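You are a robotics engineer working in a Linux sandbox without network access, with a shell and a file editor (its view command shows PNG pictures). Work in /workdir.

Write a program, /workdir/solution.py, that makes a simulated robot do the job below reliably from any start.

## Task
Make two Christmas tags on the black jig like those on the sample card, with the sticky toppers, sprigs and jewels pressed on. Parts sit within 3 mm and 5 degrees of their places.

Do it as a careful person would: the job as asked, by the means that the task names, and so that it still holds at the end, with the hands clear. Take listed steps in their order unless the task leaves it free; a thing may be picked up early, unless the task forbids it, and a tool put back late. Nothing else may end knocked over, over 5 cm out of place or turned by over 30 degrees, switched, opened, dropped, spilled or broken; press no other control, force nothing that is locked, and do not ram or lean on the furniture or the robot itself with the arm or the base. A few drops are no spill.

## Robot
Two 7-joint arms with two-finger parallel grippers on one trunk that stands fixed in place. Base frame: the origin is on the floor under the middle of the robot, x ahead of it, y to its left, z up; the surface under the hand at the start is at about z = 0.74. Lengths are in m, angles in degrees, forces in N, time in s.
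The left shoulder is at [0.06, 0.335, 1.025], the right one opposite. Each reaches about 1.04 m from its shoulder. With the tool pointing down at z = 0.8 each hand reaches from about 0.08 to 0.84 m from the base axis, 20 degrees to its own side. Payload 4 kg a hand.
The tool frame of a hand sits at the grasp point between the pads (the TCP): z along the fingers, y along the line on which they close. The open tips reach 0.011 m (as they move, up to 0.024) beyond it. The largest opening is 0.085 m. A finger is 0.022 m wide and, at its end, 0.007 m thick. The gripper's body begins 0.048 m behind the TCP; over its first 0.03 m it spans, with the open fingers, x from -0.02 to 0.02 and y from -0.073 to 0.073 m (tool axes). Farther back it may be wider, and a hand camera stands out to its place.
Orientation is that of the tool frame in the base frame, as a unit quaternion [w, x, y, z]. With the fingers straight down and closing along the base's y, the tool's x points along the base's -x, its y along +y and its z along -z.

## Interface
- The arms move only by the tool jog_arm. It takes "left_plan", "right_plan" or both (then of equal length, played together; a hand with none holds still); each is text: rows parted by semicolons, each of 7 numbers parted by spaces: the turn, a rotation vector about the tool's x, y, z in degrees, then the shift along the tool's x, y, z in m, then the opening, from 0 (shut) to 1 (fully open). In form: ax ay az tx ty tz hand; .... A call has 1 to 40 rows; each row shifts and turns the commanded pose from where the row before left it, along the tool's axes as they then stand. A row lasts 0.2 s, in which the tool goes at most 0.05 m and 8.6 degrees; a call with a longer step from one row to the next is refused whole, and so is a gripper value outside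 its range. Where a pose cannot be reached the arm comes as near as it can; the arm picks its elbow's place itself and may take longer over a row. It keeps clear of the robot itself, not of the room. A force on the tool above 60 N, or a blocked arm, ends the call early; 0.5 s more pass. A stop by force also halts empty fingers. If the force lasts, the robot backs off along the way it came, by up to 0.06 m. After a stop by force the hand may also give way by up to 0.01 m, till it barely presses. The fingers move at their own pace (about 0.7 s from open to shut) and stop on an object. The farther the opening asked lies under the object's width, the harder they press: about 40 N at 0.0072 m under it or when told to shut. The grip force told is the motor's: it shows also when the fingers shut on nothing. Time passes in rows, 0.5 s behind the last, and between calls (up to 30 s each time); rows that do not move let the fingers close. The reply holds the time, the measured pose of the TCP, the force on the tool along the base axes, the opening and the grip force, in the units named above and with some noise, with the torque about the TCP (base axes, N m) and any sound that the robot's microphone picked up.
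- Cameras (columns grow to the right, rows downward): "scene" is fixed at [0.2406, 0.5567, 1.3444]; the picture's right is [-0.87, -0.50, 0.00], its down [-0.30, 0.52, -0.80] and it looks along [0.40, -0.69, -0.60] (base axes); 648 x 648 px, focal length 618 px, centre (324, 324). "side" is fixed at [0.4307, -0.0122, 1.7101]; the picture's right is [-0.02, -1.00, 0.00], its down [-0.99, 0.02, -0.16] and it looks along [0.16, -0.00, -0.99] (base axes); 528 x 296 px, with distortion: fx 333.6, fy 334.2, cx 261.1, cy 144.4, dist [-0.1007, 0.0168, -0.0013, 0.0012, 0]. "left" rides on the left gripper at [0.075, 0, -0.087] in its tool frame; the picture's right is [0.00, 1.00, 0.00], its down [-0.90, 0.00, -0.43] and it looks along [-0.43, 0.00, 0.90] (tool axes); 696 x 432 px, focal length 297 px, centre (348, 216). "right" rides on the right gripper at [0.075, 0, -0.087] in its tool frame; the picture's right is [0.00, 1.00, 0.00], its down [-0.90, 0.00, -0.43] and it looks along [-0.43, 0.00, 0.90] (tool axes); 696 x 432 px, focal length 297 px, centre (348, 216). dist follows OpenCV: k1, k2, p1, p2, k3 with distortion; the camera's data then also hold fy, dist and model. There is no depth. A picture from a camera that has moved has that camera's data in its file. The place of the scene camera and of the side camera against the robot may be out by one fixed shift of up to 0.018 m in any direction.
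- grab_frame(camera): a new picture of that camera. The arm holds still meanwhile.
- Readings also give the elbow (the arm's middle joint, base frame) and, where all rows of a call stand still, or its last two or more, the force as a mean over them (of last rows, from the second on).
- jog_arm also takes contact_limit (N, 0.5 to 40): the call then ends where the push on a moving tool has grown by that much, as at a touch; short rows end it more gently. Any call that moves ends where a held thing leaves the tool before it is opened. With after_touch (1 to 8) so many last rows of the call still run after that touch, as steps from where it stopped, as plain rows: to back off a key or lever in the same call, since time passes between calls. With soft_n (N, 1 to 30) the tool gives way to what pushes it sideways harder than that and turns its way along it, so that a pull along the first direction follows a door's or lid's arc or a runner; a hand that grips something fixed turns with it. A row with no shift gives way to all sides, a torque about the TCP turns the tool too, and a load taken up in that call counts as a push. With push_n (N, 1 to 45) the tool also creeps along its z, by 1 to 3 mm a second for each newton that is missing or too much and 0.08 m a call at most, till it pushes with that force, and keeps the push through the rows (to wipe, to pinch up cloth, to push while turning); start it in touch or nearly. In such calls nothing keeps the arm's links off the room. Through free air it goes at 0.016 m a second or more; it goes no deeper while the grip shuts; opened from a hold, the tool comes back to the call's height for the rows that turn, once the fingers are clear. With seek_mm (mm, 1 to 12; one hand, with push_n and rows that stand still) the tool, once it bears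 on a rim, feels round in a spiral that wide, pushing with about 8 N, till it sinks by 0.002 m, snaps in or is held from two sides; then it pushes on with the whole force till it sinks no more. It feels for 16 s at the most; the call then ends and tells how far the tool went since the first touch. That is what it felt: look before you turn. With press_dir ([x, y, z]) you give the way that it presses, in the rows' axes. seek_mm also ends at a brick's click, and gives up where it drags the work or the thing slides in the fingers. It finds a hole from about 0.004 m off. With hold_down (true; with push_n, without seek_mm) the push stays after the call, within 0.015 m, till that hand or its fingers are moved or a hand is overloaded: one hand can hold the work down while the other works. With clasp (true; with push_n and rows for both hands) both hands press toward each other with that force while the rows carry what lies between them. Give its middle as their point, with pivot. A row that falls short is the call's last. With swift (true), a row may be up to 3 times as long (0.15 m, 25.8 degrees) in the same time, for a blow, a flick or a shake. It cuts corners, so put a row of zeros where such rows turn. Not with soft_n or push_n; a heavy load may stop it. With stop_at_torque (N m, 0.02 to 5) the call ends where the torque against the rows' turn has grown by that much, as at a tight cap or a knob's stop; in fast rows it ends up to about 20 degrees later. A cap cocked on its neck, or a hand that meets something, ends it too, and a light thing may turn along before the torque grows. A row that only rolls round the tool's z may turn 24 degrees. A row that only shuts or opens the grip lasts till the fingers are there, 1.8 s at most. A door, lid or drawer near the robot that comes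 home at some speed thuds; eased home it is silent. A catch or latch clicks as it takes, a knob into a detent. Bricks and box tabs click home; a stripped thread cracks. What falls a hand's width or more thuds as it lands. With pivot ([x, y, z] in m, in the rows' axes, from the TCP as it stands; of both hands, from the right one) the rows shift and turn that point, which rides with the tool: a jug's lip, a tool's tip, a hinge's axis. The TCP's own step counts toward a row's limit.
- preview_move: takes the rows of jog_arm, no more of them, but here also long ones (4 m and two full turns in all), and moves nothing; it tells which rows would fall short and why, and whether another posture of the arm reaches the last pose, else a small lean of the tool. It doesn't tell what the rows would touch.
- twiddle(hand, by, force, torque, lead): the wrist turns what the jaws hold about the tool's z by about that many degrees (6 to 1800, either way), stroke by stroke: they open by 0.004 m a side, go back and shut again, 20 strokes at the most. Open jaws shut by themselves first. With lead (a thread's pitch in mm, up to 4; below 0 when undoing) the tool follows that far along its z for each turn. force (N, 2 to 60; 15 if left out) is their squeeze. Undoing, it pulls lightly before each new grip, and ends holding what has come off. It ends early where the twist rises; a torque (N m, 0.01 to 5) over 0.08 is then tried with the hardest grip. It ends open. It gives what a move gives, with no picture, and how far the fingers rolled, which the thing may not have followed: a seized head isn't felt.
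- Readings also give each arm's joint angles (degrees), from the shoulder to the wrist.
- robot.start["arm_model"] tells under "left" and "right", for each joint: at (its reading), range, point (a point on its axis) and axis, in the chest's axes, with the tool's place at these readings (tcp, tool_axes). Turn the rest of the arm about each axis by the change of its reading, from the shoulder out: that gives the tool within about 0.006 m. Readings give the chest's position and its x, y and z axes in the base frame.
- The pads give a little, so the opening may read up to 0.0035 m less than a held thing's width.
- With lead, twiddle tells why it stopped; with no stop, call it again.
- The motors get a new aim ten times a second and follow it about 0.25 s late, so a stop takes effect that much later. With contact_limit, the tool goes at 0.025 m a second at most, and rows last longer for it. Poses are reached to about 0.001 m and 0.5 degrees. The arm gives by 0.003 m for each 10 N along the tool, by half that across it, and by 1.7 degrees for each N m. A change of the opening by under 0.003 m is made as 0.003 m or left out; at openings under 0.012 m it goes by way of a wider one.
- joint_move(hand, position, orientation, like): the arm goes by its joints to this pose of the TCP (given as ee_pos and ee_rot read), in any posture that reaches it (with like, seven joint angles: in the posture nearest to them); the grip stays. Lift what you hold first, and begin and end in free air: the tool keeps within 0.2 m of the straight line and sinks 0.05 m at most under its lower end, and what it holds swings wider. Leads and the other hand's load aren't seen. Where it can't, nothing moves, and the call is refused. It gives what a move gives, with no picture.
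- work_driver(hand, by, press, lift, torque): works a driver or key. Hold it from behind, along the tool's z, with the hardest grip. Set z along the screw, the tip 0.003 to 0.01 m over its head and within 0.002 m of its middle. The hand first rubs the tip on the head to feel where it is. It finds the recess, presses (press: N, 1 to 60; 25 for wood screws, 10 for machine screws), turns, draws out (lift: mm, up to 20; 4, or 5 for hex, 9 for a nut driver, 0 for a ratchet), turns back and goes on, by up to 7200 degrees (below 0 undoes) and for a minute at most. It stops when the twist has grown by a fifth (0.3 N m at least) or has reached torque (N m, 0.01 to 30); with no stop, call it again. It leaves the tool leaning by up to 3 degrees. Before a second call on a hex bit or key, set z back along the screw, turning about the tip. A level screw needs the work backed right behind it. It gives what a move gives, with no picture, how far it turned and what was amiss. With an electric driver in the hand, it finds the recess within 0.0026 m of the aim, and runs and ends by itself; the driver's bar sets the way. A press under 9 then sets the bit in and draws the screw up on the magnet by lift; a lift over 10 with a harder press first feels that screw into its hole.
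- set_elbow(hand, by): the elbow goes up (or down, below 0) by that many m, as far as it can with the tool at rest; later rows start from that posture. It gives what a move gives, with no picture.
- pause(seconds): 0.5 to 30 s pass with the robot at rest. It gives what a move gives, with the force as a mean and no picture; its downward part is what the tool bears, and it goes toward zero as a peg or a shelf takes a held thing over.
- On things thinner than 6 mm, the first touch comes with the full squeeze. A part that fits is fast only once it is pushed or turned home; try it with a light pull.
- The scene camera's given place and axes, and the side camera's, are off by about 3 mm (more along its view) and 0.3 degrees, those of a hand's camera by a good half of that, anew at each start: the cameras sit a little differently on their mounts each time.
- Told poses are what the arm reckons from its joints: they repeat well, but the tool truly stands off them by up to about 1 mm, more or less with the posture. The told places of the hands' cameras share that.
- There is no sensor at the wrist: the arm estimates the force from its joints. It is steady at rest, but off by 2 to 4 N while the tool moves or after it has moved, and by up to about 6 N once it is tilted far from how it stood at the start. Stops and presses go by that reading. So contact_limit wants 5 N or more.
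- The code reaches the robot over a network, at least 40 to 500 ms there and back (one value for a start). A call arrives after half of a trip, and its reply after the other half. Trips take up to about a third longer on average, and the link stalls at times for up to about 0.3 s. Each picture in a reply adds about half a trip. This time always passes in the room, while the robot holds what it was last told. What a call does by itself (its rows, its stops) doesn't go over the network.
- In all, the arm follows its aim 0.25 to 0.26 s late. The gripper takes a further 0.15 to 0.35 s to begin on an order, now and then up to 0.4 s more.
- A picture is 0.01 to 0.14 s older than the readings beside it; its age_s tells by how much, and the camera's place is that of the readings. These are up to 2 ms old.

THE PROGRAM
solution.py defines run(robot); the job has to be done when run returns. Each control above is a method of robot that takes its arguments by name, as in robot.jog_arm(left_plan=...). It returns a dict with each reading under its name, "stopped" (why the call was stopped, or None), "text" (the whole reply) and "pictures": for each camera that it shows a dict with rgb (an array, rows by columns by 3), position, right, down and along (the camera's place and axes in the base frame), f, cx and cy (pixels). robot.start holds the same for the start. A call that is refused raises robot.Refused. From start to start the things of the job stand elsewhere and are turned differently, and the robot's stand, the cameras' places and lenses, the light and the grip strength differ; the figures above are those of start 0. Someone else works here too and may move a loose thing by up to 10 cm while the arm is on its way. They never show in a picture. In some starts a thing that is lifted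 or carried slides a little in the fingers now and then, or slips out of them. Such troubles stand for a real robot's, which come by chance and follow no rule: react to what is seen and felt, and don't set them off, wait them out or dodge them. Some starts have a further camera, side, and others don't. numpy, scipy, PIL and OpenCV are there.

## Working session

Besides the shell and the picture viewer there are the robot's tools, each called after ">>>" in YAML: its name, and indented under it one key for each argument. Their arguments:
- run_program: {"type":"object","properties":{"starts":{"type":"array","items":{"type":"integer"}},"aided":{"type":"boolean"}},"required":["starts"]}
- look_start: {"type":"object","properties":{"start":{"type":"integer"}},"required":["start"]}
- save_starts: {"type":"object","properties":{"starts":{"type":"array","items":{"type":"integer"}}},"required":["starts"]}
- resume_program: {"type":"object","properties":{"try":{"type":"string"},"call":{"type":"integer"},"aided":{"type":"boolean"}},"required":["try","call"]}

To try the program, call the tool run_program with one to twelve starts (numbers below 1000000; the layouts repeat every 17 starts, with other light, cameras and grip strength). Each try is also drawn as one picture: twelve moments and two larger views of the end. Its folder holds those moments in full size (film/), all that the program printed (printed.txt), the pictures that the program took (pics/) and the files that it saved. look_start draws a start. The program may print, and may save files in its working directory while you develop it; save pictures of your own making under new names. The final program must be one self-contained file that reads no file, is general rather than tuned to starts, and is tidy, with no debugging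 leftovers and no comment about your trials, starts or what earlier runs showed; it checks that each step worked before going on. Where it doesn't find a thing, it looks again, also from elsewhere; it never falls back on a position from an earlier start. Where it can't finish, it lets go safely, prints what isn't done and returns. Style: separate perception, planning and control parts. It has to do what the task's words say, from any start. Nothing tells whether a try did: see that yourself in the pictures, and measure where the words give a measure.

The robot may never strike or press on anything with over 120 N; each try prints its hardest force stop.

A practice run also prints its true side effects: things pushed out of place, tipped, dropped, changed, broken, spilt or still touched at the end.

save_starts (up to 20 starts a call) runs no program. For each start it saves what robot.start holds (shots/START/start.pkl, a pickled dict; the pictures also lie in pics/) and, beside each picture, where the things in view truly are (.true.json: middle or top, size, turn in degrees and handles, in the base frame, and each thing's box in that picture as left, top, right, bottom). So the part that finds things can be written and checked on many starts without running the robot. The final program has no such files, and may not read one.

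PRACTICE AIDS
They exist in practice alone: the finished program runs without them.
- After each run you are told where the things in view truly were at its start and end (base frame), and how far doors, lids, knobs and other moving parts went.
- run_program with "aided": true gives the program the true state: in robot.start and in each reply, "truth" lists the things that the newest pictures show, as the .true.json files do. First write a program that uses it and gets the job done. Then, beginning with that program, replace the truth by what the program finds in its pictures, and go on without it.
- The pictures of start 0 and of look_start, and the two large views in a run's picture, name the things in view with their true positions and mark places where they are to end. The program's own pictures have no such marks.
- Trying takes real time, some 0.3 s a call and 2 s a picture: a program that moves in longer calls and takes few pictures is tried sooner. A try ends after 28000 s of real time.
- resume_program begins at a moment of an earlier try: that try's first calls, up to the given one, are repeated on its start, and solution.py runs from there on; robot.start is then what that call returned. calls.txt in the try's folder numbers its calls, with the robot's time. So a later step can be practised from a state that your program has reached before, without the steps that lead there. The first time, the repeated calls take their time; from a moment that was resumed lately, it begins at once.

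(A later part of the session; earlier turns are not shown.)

```bash
cd /workdir && cat build.sh && wc -l src/*.py && cat src/a_head.py src/f_job.py
```

```text
#!/bin/bash
cd /workdir; cat src/[a-h]_*.py > main.py
cp main.py solution.py
if [ -n "$1" ]; then cat "$1" >> solution.py; fi
   115 src/a_head.py
   134 src/b_perception.py
   697 src/c_models.py
   309 src/d_planning.py
   318 src/e_control.py
   667 src/f_job.py
  2240 total
"""Make two Christmas tags on the jig, like those on the sample card.

The hand cameras find the jig, the sample and the loose parts by matching drawings of them.
The places of the trimmings are read off the sample. The tags go on the jig's pins, then the
sprigs, toppers and jewels are set on them and pressed down, as the leaflet shows.

A pose of a flat thing is [x, y, z of its underside, yaw in radians] in the base frame; that of
a fallen one goes on with its tilts about y and x.
A thing's own x runs toward the tag's hole. Drawings are in mm, all else is in m.
"""
import itertools
from contextlib import suppress
from dataclasses import dataclass

import cv2
import numpy as np
from scipy import ndimage
from scipy.interpolate import CubicSpline
from scipy.spatial import cKDTree
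from scipy.spatial.transform import Rotation

MM = 0.001
UP = np.array([0.0, 0.0, 1.0])

# The arms and grippers.
SHOULDER = np.array([0.06, 0.335, 1.025])
WRIST_TO_TCP = 0.3095
WRIST_REACH = 0.721
ELBOW_OUT = [-45, 28, -62, 98, 25, 75, 125]
SQUEEZE = 4.5 * MM
MAX_OPENING = 85 * MM
FINGER_HALF_WIDTH = 11 * MM
FINGER_THICKNESS = 7.5 * MM
FINGER_TAPER = 0.4  # by how much a finger thickens on its way up from the tip

# Each hand's heights are shifted so that the table lies at TABLE. The others count from there.
TABLE = 0.74
CARD_TOP = 2 * MM
PLATE_TOP = 8.2 * MM
BOARD_TOP = 14 * MM
PAD_TOP = 16 * MM
PEDESTAL_TOP = 22 * MM

# The jig: two pads, each with a pin for the tag's hole and two guide pins (x, y, radius).
PAD_OFFSET = 43 * MM
PIN_TOP = 22 * MM
PAD_PINS = MM * np.array([(45, 0, 2.3), (-47, 32.2, 2.5), (-47, -32.2, 2.5)])

PLACE_TOLERANCE = 3 * MM
TURN_TOLERANCE = np.radians(5)


class Trouble(Exception):
    """A step did not work."""


# --------------------------------------------------------------------------------------
# Geometry
# --------------------------------------------------------------------------------------

def wrap(angle):
    return (angle + np.pi) % (2 * np.pi) - np.pi


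def turn(yaw):
    cos, sin = np.cos(yaw), np.sin(yaw)
    return np.array([[cos, -sin, 0], [sin, cos, 0], [0, 0, 1]])


def compose(frame, local):
    """The pose that lies at local within frame."""
    return np.r_[frame[:3] + turn(frame[3]) @ np.asarray(local[:3], float), wrap(frame[3] + local[3])]


def relative(frame, pose):
    """Where pose lies within frame."""
    return np.r_[turn(-frame[3]) @ (pose[:3] - frame[:3]), wrap(pose[3] - frame[3])]


def inverse(pose):
    return relative(pose, np.zeros(4))


def spread(poses, points):
    """Points (n, 3) of a thing, for each of k poses of it, in the base frame: (k, n, 3)."""
    poses = np.atleast_2d(poses)
    angles = np.pad(poses[:, 3:], ((0, 0), (0, 6 - poses.shape[1])))
    return poses[:, None, :3] + points @ Rotation.from_euler("zyx", angles).inv().as_matrix()


def is_level(pose):
    return np.linalg.norm(pose[4:]) < np.radians(5)


def apart(first, second):
    """Horizontal distance between two poses or points."""
    return float(np.hypot(first[0] - second[0], first[1] - second[1]))


def misfit(error):
    """The size of a pose error as a share of what the task allows."""
    return max(np.hypot(error[0], error[1]) / PLACE_TOLERANCE, abs(error[3]) / TURN_TOLERANCE)


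def tip_reach(opening):
    """How far the fingertips stand out beyond the TCP."""
    return MM * np.interp(opening / MM, [0, 12, 22, 35, 50, 58, 70, 85],
                          [24.0, 24.2, 23.9, 23.2, 21.0, 19.4, 16.3, 10.7])


def tip_drop(opening, pitch):
    """How far the fingertips' lowest corner lies under the TCP."""
    return tip_reach(opening) * np.cos(pitch) + FINGER_HALF_WIDTH * abs(np.sin(pitch))


# --------------------------------------------------------------------------------------
# The job
# --------------------------------------------------------------------------------------

PRESS_FORCE = 5.5
DABS = (0.65, 0.45, 0.25)  # a press can shear the glue off again, so dabs with these shares of its force follow it
PEELS = np.radians([(15, 0), (-15, 0), (0, 25), (24, 0), (0, 40), (-24, 0), (0, 60)] * 2)  # rocks and twists
SWEEPS = MM * np.array([0, 2.5, 5])  # of the rim of a trimming that is twisted loose
TRIES = 10
BENCH_DEPTH = 0.26  # beyond the jig's middle stand the leaflets
CARRY_HEIGHT = TABLE + 0.036
SEARCH_SPOTS = [(0.04, 0.19), (0.1, 0.27), (-0.04, 0.27), (0.04, 0.08), (-0.08, 0.12), (0.04, -0.05), (0.04, -0.19)]
SAMPLE_TAGS = {RAINBOW_TAG: [0.006, 0.043, CARD_TOP, 0], BURGUNDY_TAG: [0.006, -0.043, CARD_TOP, 0]}
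SAMPLE_STATIONS = [(180, 0, 0, 0.09), (0, 0.03, 0, 0.06), (0, 0, 0, 0.09), (180, 0, 0.04, 0.09), (0, 0, 0.04, 0.07),
                   (0, 0, -0.04, 0.07), (180, 0, -0.04, 0.09)]
NUDGES = MM * np.array([(0, 0), (0, 1), (0, -1), (1, 0), (-1, 0), (0, 0), (0, 1.5), (0, -1.5)])
BARE_SPOT = [-0.15, 0, PEDESTAL_TOP]  # over the free bench before the jig
BOARD_MIDDLE = np.array([-0.015, 0.02, 0, 0])  # a bare spot on the left board
BOARD_DRAG = 0.017    # outward, and twice at most
PAST_THE_JIG = 0.062  # a tag whose middle lies this far ahead of the jig's can be taken by its end
BRUSH_HEIGHT = 11 * MM  # of the fingertips over a tag's underside
BRUSH_OPENING = 20 * MM
CLOSE_STATIONS = [(0.07, np.pi / 2), (0, np.pi / 2), (0, 0)]  # the hand's way out from a part, and its yaw
LEVELS = TABLE + np.array([PEDESTAL_TOP, 11 * MM, 0])
LOOSE_SHAPES = list(dict.fromkeys(part.shape for part in TAGS + sum(TRIMMINGS.values(), [])))


@dataclass(eq=False)
class Task:
    """One part to put in its place: a tag on its pad, or a trimming on its tag."""
    part: Part
    base: "Task"                # the task of the tag under it; None for a tag
    place: np.ndarray           # in the frame of the tag, or of the jig
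    sample: np.ndarray          # where its like lies on the sample card
    pose: np.ndarray = None     # where it lies, once it is in its place
    left_at: np.ndarray = None  # where a hand last had it
    snags: tuple = ()           # spots where the fingers could not go down beside it
    portrait: tuple = None      # of a tag: a hand's pose and its view from there, when all on it was in order
    failures: int = 0
    laid: bool = False
    pressed: bool = False

    @property
    def has_footing(self):
        return self.base is None or self.base.laid

    @property
    def settled(self):
        return self.laid and self.has_footing

    @property
    def done(self):
        return self.settled and (self.base is None or self.pressed)

    @property
    def allowed_misfit(self):
        """Least for a part that is just laid, since pressing may yet shift it; most as the tries run out."""
        if self.failures > TRIES / 2:
            return 0.85
        return 0.75 if self.laid or self.failures > 2 else 0.62

    def __str__(self):
        return self.part.shape.name + (f" on the {self.base}" if self.base else "")


class Job:
    def __init__(self, robot):
        self.robot = robot
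        self.arms = {side: Arm(robot, side) for side in (1, -1)}
        self.jig = self.card = None
        self.tasks = []
        self.board_yaw = {1: 0.0, -1: 0.0}
        self.board_drags = {1: 0, -1: 0}

    def arm(self, side):
        """The arm of this side, with the other one out of its way."""
        self.arms[-side].park()
        return self.arms[side]

    def side_of(self, point):
        return 1 if point[1] > self.jig[1] else -1

    def target(self, task):
        return compose(task.base.pose if task.base else self.jig, task.place)

    # ---- Getting to know the bench ----

    def find_fixture(self, shape, spots):
        """Look down on spots in turn till the shape is seen."""
        for x, y in spots:
            arm = self.arm(1 if y > 0 else -1)
            view = arm.look_from(np.array([x, y, TABLE + 0.22, easy_yaw(arm.side, (x, y))]))
            found = search(shape, view, np.array([x + 0.05, y, TABLE, 0]), 0.22, np.radians(32))
            if found and found[0][1] > SURE:
                return found[0][0]
        raise Trouble(f"the {shape.name} was not found")

    def calibrate(self, arm):
        """Learn the arm's height error by touching a pad, and its camera's place and colour cast
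        from views of the jig with the hand turned different ways."""
        pad = compose(self.jig, [0, arm.side * PAD_OFFSET, PAD_TOP + tip_reach(0), 0])
        arm.travel(pad + [0, 0, 0.025, 0], 0)
        if not arm.feel_down(pad[2] - 0.02, step=4 * MM):
            raise Trouble("the jig was not felt")
        arm.rise_to(arm.pose[2] + 3 * MM)
        if not arm.feel_down(arm.pose[2] - 3 * MM - OVERSHOOT):
            raise Trouble("the jig was not felt")
        arm.set_height(arm.pose[2] - pad[2])

        rows, places, yaws = [], [], []
        for yaw in np.radians([0, 180, 90, 135, 45]):
            view = arm.look_from(self.jig + [0, 0, 0.125, arm.side * yaw])
            pose, _ = track(JIG, view, self.jig, reach=12 * MM, swing=np.radians(3))
            pose = refine(JIG, [view], pose, free_height=True)
            if JIG.quality(view, pose) > SURE:
                rows.append(np.c_[-view.tool[1], np.eye(3)[:, :2]])
                places.append(pose[:3] - TABLE * UP)
                yaws.append(pose[3])
            if len(rows) == 2:
                solution = np.linalg.lstsq(np.vstack(rows), np.concatenate(places), rcond=None)[0]
                arm.mount_error, arm.gains = solution[:3], colour_gains(view, pose)
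                self.jig = np.r_[solution[3:], TABLE, np.mean(yaws)]
                return
        raise Trouble("the jig was not seen clearly")

    def read_sample(self, tag):
        """Add the tasks for one tag, with the places that its trimmings have on the sample."""
        kinds = TRIMMINGS[tag.shape]
        guess = compose(self.card, SAMPLE_TAGS[tag.shape])
        arm, views = self.arm(self.side_of(guess)), []
        for yaw, dx, dy, z in SAMPLE_STATIONS:
            views.append(arm.look_from(np.r_[guess[:2] + [dx, dy], TABLE + z, np.radians(yaw)]))
            found = len(views) > 2 and read_trimmings(tag.shape, [part.shape for part in kinds], views, guess)
            if found:
                sample, poses = found
                base = Task(tag, None, np.array([0, arm.side * PAD_OFFSET, PAD_TOP, 0]), sample)
                self.tasks.append(base)
                self.tasks += [Task(part, base, relative(sample, pose), pose) for part, pose in zip(kinds, poses)]
                return
        raise Trouble(f"the sample of the {tag.shape.name} could not be read")

    def prepare(self):
        for arm in self.arms.values():
            arm.unfold()
        self.jig = self.find_fixture(JIG, [(0.55, -0.02), (0.5, 0.15), (0.5, -0.2), (0.65, 0.1), (0.4, -0.05)])
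        spots = self.jig[:2] + [(0.08, 0), (0.08, 0.08), (0.08, -0.08), (0, 0.2), (0, -0.2)]
        self.card = self.find_fixture(SAMPLE_CARD, spots)
        for tag in TAGS:
            self.calibrate(self.arm(self.side_of(compose(self.card, SAMPLE_TAGS[tag.shape]))))
            self.read_sample(tag)

    # ---- Finding a loose part ----

    def settled_things(self):
        """Shapes and poses of the sample's parts and of those in their places."""
        return ([(task.part.shape, task.sample) for task in self.tasks]
                + [(task.part.shape, task.pose) for task in self.tasks if task.settled])

    def may_be_loose(self, shape, view, pose):
        """Whether a sighting is on the bench and not of a settled thing of this shape."""
        return relative(self.jig, pose)[0] < BENCH_DEPTH and all(
            apart(along_sight(view, shape, pose, place[2]), place) > 6 * MM
            for other, place in self.settled_things() if other.name == shape.name)

    def is_clear(self, pose):
        """Whether a pose lies outside all settled trimmings."""
        trimmings = [(other, place) for other, place in self.settled_things()
                     if not other.is_large and pose[2] < place[2] + 3 * MM]
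        return bool(np.all(np.linalg.norm(footprints(trimmings) - pose[:2], axis=1) >= 2 * MM))

    def is_on_jig(self, pose):
        return JIG.spans(self.jig, pose)

    def is_raised(self, pose):
        """Whether a part at pose is on a pedestal."""
        return not self.is_on_jig(pose) and pose[2] > LEVELS[:2].mean()

    def stations(self, task, side):
        """Hand poses to look for a part from, each with the radius to search."""
        if task.left_at is not None:
            for yaw in (0, np.pi / 2):
                yield np.r_[task.left_at[:2], TABLE + 0.11, yaw], 0.08
        for x, y in SEARCH_SPOTS:
            yield np.r_[compose(self.jig, [x, side * y, 0, 0])[:2], TABLE + 0.15, np.pi / 2], 0.2

    def sightings(self, task):
        """Yield (arm, view, pose) wherever the part seems to lie, looking from more and more
        places: first for one on its pedestal, then for one that fell."""
        side, front, tried = self.side_of(self.target(task)), task.part.shape, []
        passes = [(front, LEVELS[:1], np.radians(24), SURE), (front, LEVELS, np.pi, LIKELY)]
        if front.back and task.failures:
            passes.append((front.back, LEVELS, np.pi, SURE))
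        for spot, radius in self.stations(task, side):
            arm = self.arm(side if abs(spot[1] - self.jig[1]) < 0.06 else self.side_of(spot))
            view = arm.look_from(spot * [1, 1, 1, arm.side])
            for shape, levels, yaw_range, enough in passes:
                found = [item for z in levels
                         for item in search(shape, view, np.r_[spot[:2], z, self.board_yaw[side]], radius, yaw_range, 8)
                         if item[1] > enough and self.may_be_loose(shape, view, item[0])]
                for pose, _ in sorted(found, key=lambda item: -item[1])[:2]:
                    if all(apart(along_sight(view, shape, pose, place[2]), place) > 8 * MM for place in tried):
                        tried.append(pose)
                        yield arm, view, pose

    def neighbours(self, view, shape, pose):
        """Shapes and poses of the parts on pedestals round a shape at pose."""
        middle = np.r_[pose[:2], LEVELS[0], self.board_yaw[self.side_of(pose)]]
        return [(other, place) for other in LOOSE_SHAPES for place, quality in search(other, view, middle, 0.09)
                if quality > SURE and self.is_raised(place) and self.may_be_loose(other, view, place)
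                and apart(along_sight(view, other, place, pose[2]), pose) > shape.radius / 2 + 6 * MM]

    def find_board(self, side):
        spots = [compose(self.jig, [x, side * y, 0, 0])[:2] for x, y in ((0.02, 0.19), (-0.04, 0.25), (0.08, 0.25))]
        return self.find_fixture(BOARDS[side], spots)
< truncated lines 342-483 >
...         if found:
                return found
            self.brush(task.base)
        task.failures += 2
        raise Trouble("it was not found within reach")

    def find_by_change(self, task):
        """As find, or None, for a jewel that fell on a topper of its own colour: by what has changed on the tag."""
        shape, (station, before) = task.part.shape, task.base.portrait
        topper = max((other for other in self.tasks if other.base is task.base),
                     key=lambda other: other.part.shape.radius)
        if not topper.laid:
            return None
        arm = self.arm(self.side_of(topper.pose))
        pose = newcomer(shape, before, arm.look_from(station), topper.part.shape, topper.pose)
        plan = pose is not None and self.plan(arm, task, pose, self.settled_things())
        if not plan:
            return None
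        plan.gap *= 2
        return arm, pose, plan

    def brush(self, tag):
        """Pass the fingers along a tag, just over its trimmings, to topple one that stands on its edge."""
        arm = self.arm(self.side_of(tag.pose))
        start, end = (compose(tag.pose, [x, 0, BRUSH_HEIGHT + tip_reach(BRUSH_OPENING), 0]) for x in (-0.065, 0.045))
        pitch = least_pitch(arm.side, end)
        start[2] = end[2] = tag.pose[2] + BRUSH_HEIGHT + tip_drop(BRUSH_OPENING, pitch)
        arm.travel(start + [0, 0, 0.02, 0], BRUSH_OPENING)
        arm.move((start, pitch), step=4 * MM)
        arm.shift(end - start, 4 * MM)

    def seize(self, arm, task, pose, plan):
        """Grip the part that lies at pose. The plan's grip becomes the grip as it came to be."""
        grip, rescue = plan.grip, isinstance(plan, Rescue)
        raised = self.is_raised(pose) and not rescue
        if raised and task.part.shape.symmetry == 1 and task.left_at is None:
            self.board_yaw[arm.side] = pose[3]
        self.hover(arm, plan, pose)
        task.left_at = pose = pose + [0, 0, 0, plan.spin]
        tcp = compose(pose, grip.pose)
        clear = max(pose[2] + task.part.shape.height, TABLE + PAD_TOP) + (10 if rescue else 5) * MM
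        arm.feel_down(clear + tip_drop(grip.width, grip.pitch), step=4 * MM)
        arm.settle(np.r_[tcp[:2], arm.pose[2], tcp[3]], 0.6 * MM)
        if raised:
            stopped = arm.feel_down(tcp[2], step=2 * MM)
            excess = (arm.pose[2] - tcp[2]) * stopped
        else:
            stopped = arm.feel_down(tcp[2] - OVERSHOOT)
            excess = arm.tip_height - pose[2] - rescue * grip.clearance
            if stopped and excess > -2.5 * MM and not rescue:
                pose[2], tcp[2] = pose[2] + excess, tcp[2] + excess
        task.snags += (finger_middles(arm.pose, arm.width),)
        if excess > 2.2 * MM:
            raise Trouble("the fingers met something on the way down")
        if raised or (task.base and not rescue):
            arm.settle(tcp, 0.5 * MM)
        if not arm.grasp(grip.width, 6 * MM * rescue):
            raise Trouble("the fingers did not close on it")
        task.snags, grip.pose = (), relative(pose, arm.pose)
        if task.base and self.is_on_jig(pose) and pose[2] > TABLE + PAD_TOP:
            self.pull_free(arm, task.part.shape, pose)

    def pull_free(self, arm, shape, pose):
        """Lift a held trimming off the tag that it lies on, twisting it farther each time the tag comes along."""
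        tag = min((task for task in self.tasks if task.laid and not task.base), key=lambda task: apart(task.pose, pose))
        ground = surface(tag.part.shape, tag.pose)
        ground = ground[np.abs(np.linalg.norm(ground - pose[:3], axis=1) - shape.radius - 0.015) < 0.015]
        for sweep in SWEEPS:
            before = arm.look()
            arm.wiggle(max(sweep / shape.radius, TURN_TOLERANCE))
            arm.glide([0, 0, 3 * MM, 0])
            if share_followed(ground, before, arm.look()) < 0.45:
                return
            arm.glide([0, 0, -3.5 * MM, 0])
        arm.release()
        raise Trouble("it is stuck fast")

    def sight_in_hand(self, arm, task, grip):
        """The grip as it is seen to be now; as it was made, if the part can't be made out.
        Notes where the tag under the part lies."""
        view, gripped = arm.look(), compose(arm.pose, inverse(grip.pose))
        if task.base:
            self.sight_tag(task.base, view)
        floor = min(self.target(task)[2], gripped[2])
        pose, quality = track_held(task.part.shape.in_hand, view, gripped, arm.pose[3], floor)
        return Grip(relative(pose, arm.pose), grip.pitch, grip.width) if quality > LIKELY else grip

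    def lay(self, arm, task, plan):
        """Carry the held part to its place, line it up by sight and lower it till it touches."""
        stand_off = plan.grip.depth if task.base else 0  # beside a pad there is room for the fingertips
        above = compose(compose(self.target(task), plan.offset), plan.grip.pose) + [0, 0, stand_off + 11 * MM, 0]
        carry = CARRY_HEIGHT + plan.grip.depth + plan.grip.pose[2]
        arm.move(*arm.route(above, plan.grip.pitch, carry), step=0.02)
        grip = self.sight_in_hand(arm, task, plan.grip)
        for nudge in NUDGES:
            offset = plan.offset + np.r_[turn(grip.pose[3]) @ [*nudge, 0], 0]
            tcp = compose(compose(self.target(task), offset), grip.pose) + [0, 0, stand_off, 0]
            arm.settle(tcp + [0, 0, 8.5 * MM, 0])
            if task.base and not arm.feel_down(tcp[2] + 3 * MM, step=2 * MM):
                arm.settle(np.r_[tcp[:2], arm.pose[2], tcp[3]])
            arm.feel_down(tcp[2] - OVERSHOOT)
            grip = self.sight_in_hand(arm, task, plan.grip)
            error = relative(compose(self.target(task), offset), compose(arm.pose, inverse(grip.pose)))
            if error[2] < stand_off + 2 * MM:
                if task.base and misfit(error) > 0.6:
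                    tcp = compose(compose(self.target(task), offset), grip.pose)
                    arm.settle(np.r_[tcp[:2], arm.pose[2], tcp[3]])
                return
            arm.rise_to(tcp[2] + 8.5 * MM)
        raise Trouble("it would not go down in its place")

    def unsettle(self, tag):
        """Note that the trimmings on this tag may be knocked loose and want pressing again."""
        for task in self.tasks:
            if task.base is tag:
                task.pressed = False

    def set_straight(self, arm, task, plan):
        """Put a fallen part that is held down on its spot. To turn it over, it changes hands."""
        arm.rest_place, task.left_at = (compose(plan.spot, plan.grip.pose), plan.grip.pitch), plan.spot
        if plan.turn_over:
            giver, arm = arm, self.arms[-arm.side]
            arm.take_over(giver, *cross_grip(task.part.shape.back, plan.grip), plan.spot[:3])
        arm.put_down()

    def drag(self, arm, plan):
        self.hover(arm, plan, plan.start)
        arm.feel_down(compose(plan.start, plan.grip.pose)[2] - OVERSHOOT, step=2 * MM)
        arm.bear_down(arm.pose[2], 4)
        for leg in plan.legs:
            if arm.shift(leg, 4 * MM, force=15):
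                break
        arm.ease_off(0.01)

    def put_on(self, task):
        arm, pose, plan = self.find(task)
        self.unsettle(task.base or task)
        if isinstance(plan, Drag):
            task.left_at, task.snags = pose + sum(plan.legs), ()
            self.drag(arm, plan)
            raise Trouble("room had to be made round it first")
        self.seize(arm, task, pose, plan)
        if isinstance(plan, Rescue):
            self.set_straight(arm, task, plan)
            raise Trouble("it had to be set straight first")
        self.lay(arm, task, plan)
        arm.release()
        task.left_at = arm.pose

    def stays_behind(self, arm, task, pose, touch, dabs=()):
        """Lift the fingers off a part that they bear on. Returns whether it is still where it lay."""
        shape, loaded = task.part.shape, arm.look()
        arm.ease_off(4.5 * MM, dabs)
        if came_along(shape, pose, (task.base.part.shape, task.base.pose), loaded, arm.look()):
            return False
        arm.move((overlook(pose, touch), touch.pitch), step=0.01)
        return track(shape, arm.look(), pose)[1] > LIKELY

    def peel_off(self, arm, task, pose, touch):
        """Free the fingers from a part that they have lifted: put it back, then rock or twist them on its top."""
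        shape, tcp = task.part.shape, compose(pose, touch.pose)
        top = tcp + [0, 0, shape.height - touch.clearance, 0]
        if arm.width > touch.width + 1 * MM:
            arm.move((tcp, touch.pitch), step=4 * MM)
            arm.set_opening(arm.width + 2 * RELEASE_GAP)
        for rock, twist in PEELS:
            arm.move((top + [0, 0, 1.5 * MM, 0], touch.pitch), step=4 * MM)
            arm.set_opening(0)
            arm.bear_down(top[2], 9)
            if rock:
                arm.rock(rock, min(shape.radius / 2, FINGER_HALF_WIDTH))
            else:
                arm.twist(twist, pose)
            if self.stays_behind(arm, task, pose, touch):
                return

    def press_on(self, task):
        """Press a laid trimming onto its tag from above, and see to it that it stays behind.
        A jewel clings less to fingers that sit astride it, if they are stiff enough for that."""
        shape, arm = task.part.shape, self.arm(self.side_of(task.base.pose))
        opening = CROWN_OPENING if isinstance(shape, Jewel) and arm.stiff_fingers else 0.0
        touch = plan_press(shape, arm.side, task.pose, self.obstacles(task), opening)
        if touch is None:
            raise Trouble("it is out of reach")
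        above = overlook(task.pose, touch)
        arm.rise_to(above[2])
        arm.set_opening(0)  # a narrow opening comes out truest from shut
        arm.opening = opening
        arm.move(*arm.route(above, touch.pitch, above[2]))
        pose, quality = track(shape, arm.look(), task.pose)
        if quality < LIKELY:
            raise Trouble("it is not seen where it was laid")
        tcp = compose(pose, touch.pose)
        arm.move((tcp + [0, 0, 4.5 * MM, 0], touch.pitch), step=0.01)
        arm.settle(tcp + [0, 0, 2.5 * MM, 0], 0.5 * MM)
        arm.bear_down(tcp[2], PRESS_FORCE)
        if arm.splayed:
            arm.stiff_fingers = False
            arm.set_opening(opening + 2 * RELEASE_GAP)
            arm.ease_off(0.01)
            raise Trouble("it pushed the fingers apart")
        if not self.stays_behind(arm, task, pose, touch, DABS):
            task.laid = False
            self.unsettle(task.base)
            self.peel_off(arm, task, pose, touch)
            raise Trouble("it clung to the fingers")

    # ---- Checking ----

    def place_views(self, task):
        """Yield views of a task's place from different sides."""
        tag = task.base or task
        middle, arm = (self.target(tag) + self.target(task)) / 2, self.arm(self.side_of(self.target(tag)))
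        for dy, yaw in ((0, 0), (0, np.pi / 2), (0.03, 0), (0, np.pi)):
            yield arm.look_from(np.r_[middle[:2] + [0.03 * np.cos(yaw), dy], TABLE + 0.085, arm.side * yaw])

    def sight_tag(self, tag, view):
        """Whether a tag is seen lying flat between its pins. If so, notes where it lies."""
        shape, target = tag.part.shape, self.target(tag)
        pose, quality = track(shape, view, target, reach=3 * MM, swing=np.radians(3))
        free = refine(shape, [view], pose, 0.4 * MM, free_height=True)
        seated = quality > SURE and free[2] < target[2] + 1.9 * MM and misfit(relative(target, pose)) < 0.7
        if seated:
            tag.pose = pose
        return seated

    def inspect(self, task):
        """Look whether the part and its tag are in their places, and note it."""
        tag, errors, tag_seen = task.base or task, [], False
        for view in self.place_views(task):
            if not self.sight_tag(tag, view):
                continue
            tag_seen = True
            if task is tag:
                break
            pose, quality = track(task.part.shape, view, self.target(task))
            if quality > SURE:
                errors.append(relative(self.target(task), pose))
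                if len(errors) > 1 or misfit(errors[0]) < 0.5:
                    break
        tag.laid = tag_seen
        if not tag_seen:
            tag.pose = None
        elif task.base:
            error = np.mean(errors, axis=0) if errors else None
            task.laid = bool(errors) and misfit(error) < task.allowed_misfit
            task.pose = compose(self.target(task), error) if task.laid else None
        in_order = tag.laid and task.laid
        if in_order:
            tag.portrait = self.arms[self.side_of(tag.pose)].pose, view
        return in_order

    # ---- The whole ----

    def advance(self, task):
        """Take a task one step on, and check that step: lay the part, or else press it on."""
        if task.failures and self.inspect(task) and task.done:
            return
        if not task.has_footing:
            raise Trouble("its tag is not on the pins")
        if task.laid:
            self.press_on(task)
            task.pressed = True
        else:
            self.put_on(task)
        if not self.inspect(task):
            raise Trouble("it is not in its place")

    def let_go(self, task):
        """Put back what a hand still holds, and lift the hands clear."""
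        for arm in self.arms.values():
            if arm.held_width is not None:
                with suppress(Trouble, self.robot.Refused):
                    if arm.holding():
                        arm.put_down()
                task.left_at = arm.pose
                arm.release()
            with suppress(Trouble):
                arm.rise_to(arm.CLEAR_HEIGHT)

    def next_task(self):
        """Lay the parts in the leaflet's order, then press them on, tag by tag and the jewels first."""
        waiting = [task for task in self.tasks if task.has_footing and not task.done and task.failures < TRIES]
        to_lay = sorted((task for task in waiting if not task.laid), key=lambda task: task.part.step)
        return next(iter(to_lay + waiting[::-1]), None)

    def work(self):
        self.prepare()
        for task in iter(self.next_task, None):
            try:
                self.advance(task)
            except (Trouble, self.robot.Refused) as trouble:
                print(f"{task}: {trouble}")
                task.failures += 1
                self.let_go(task)
        for arm in self.arms.values():
            arm.park()

    def run(self):
        try:
            self.work()
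        except (Trouble, self.robot.Refused) as trouble:
            print(f"Stopped: {trouble}")
        missing = [str(task) for task in self.tasks if not task.done]
        if sum(task.base is None for task in self.tasks) < len(TAGS):
            print("Not done: both tags")
        else:
            print("Not done: " + ", ".join(missing) if missing else "Both tags are made.")


def run(robot):
    Job(robot).run()
```

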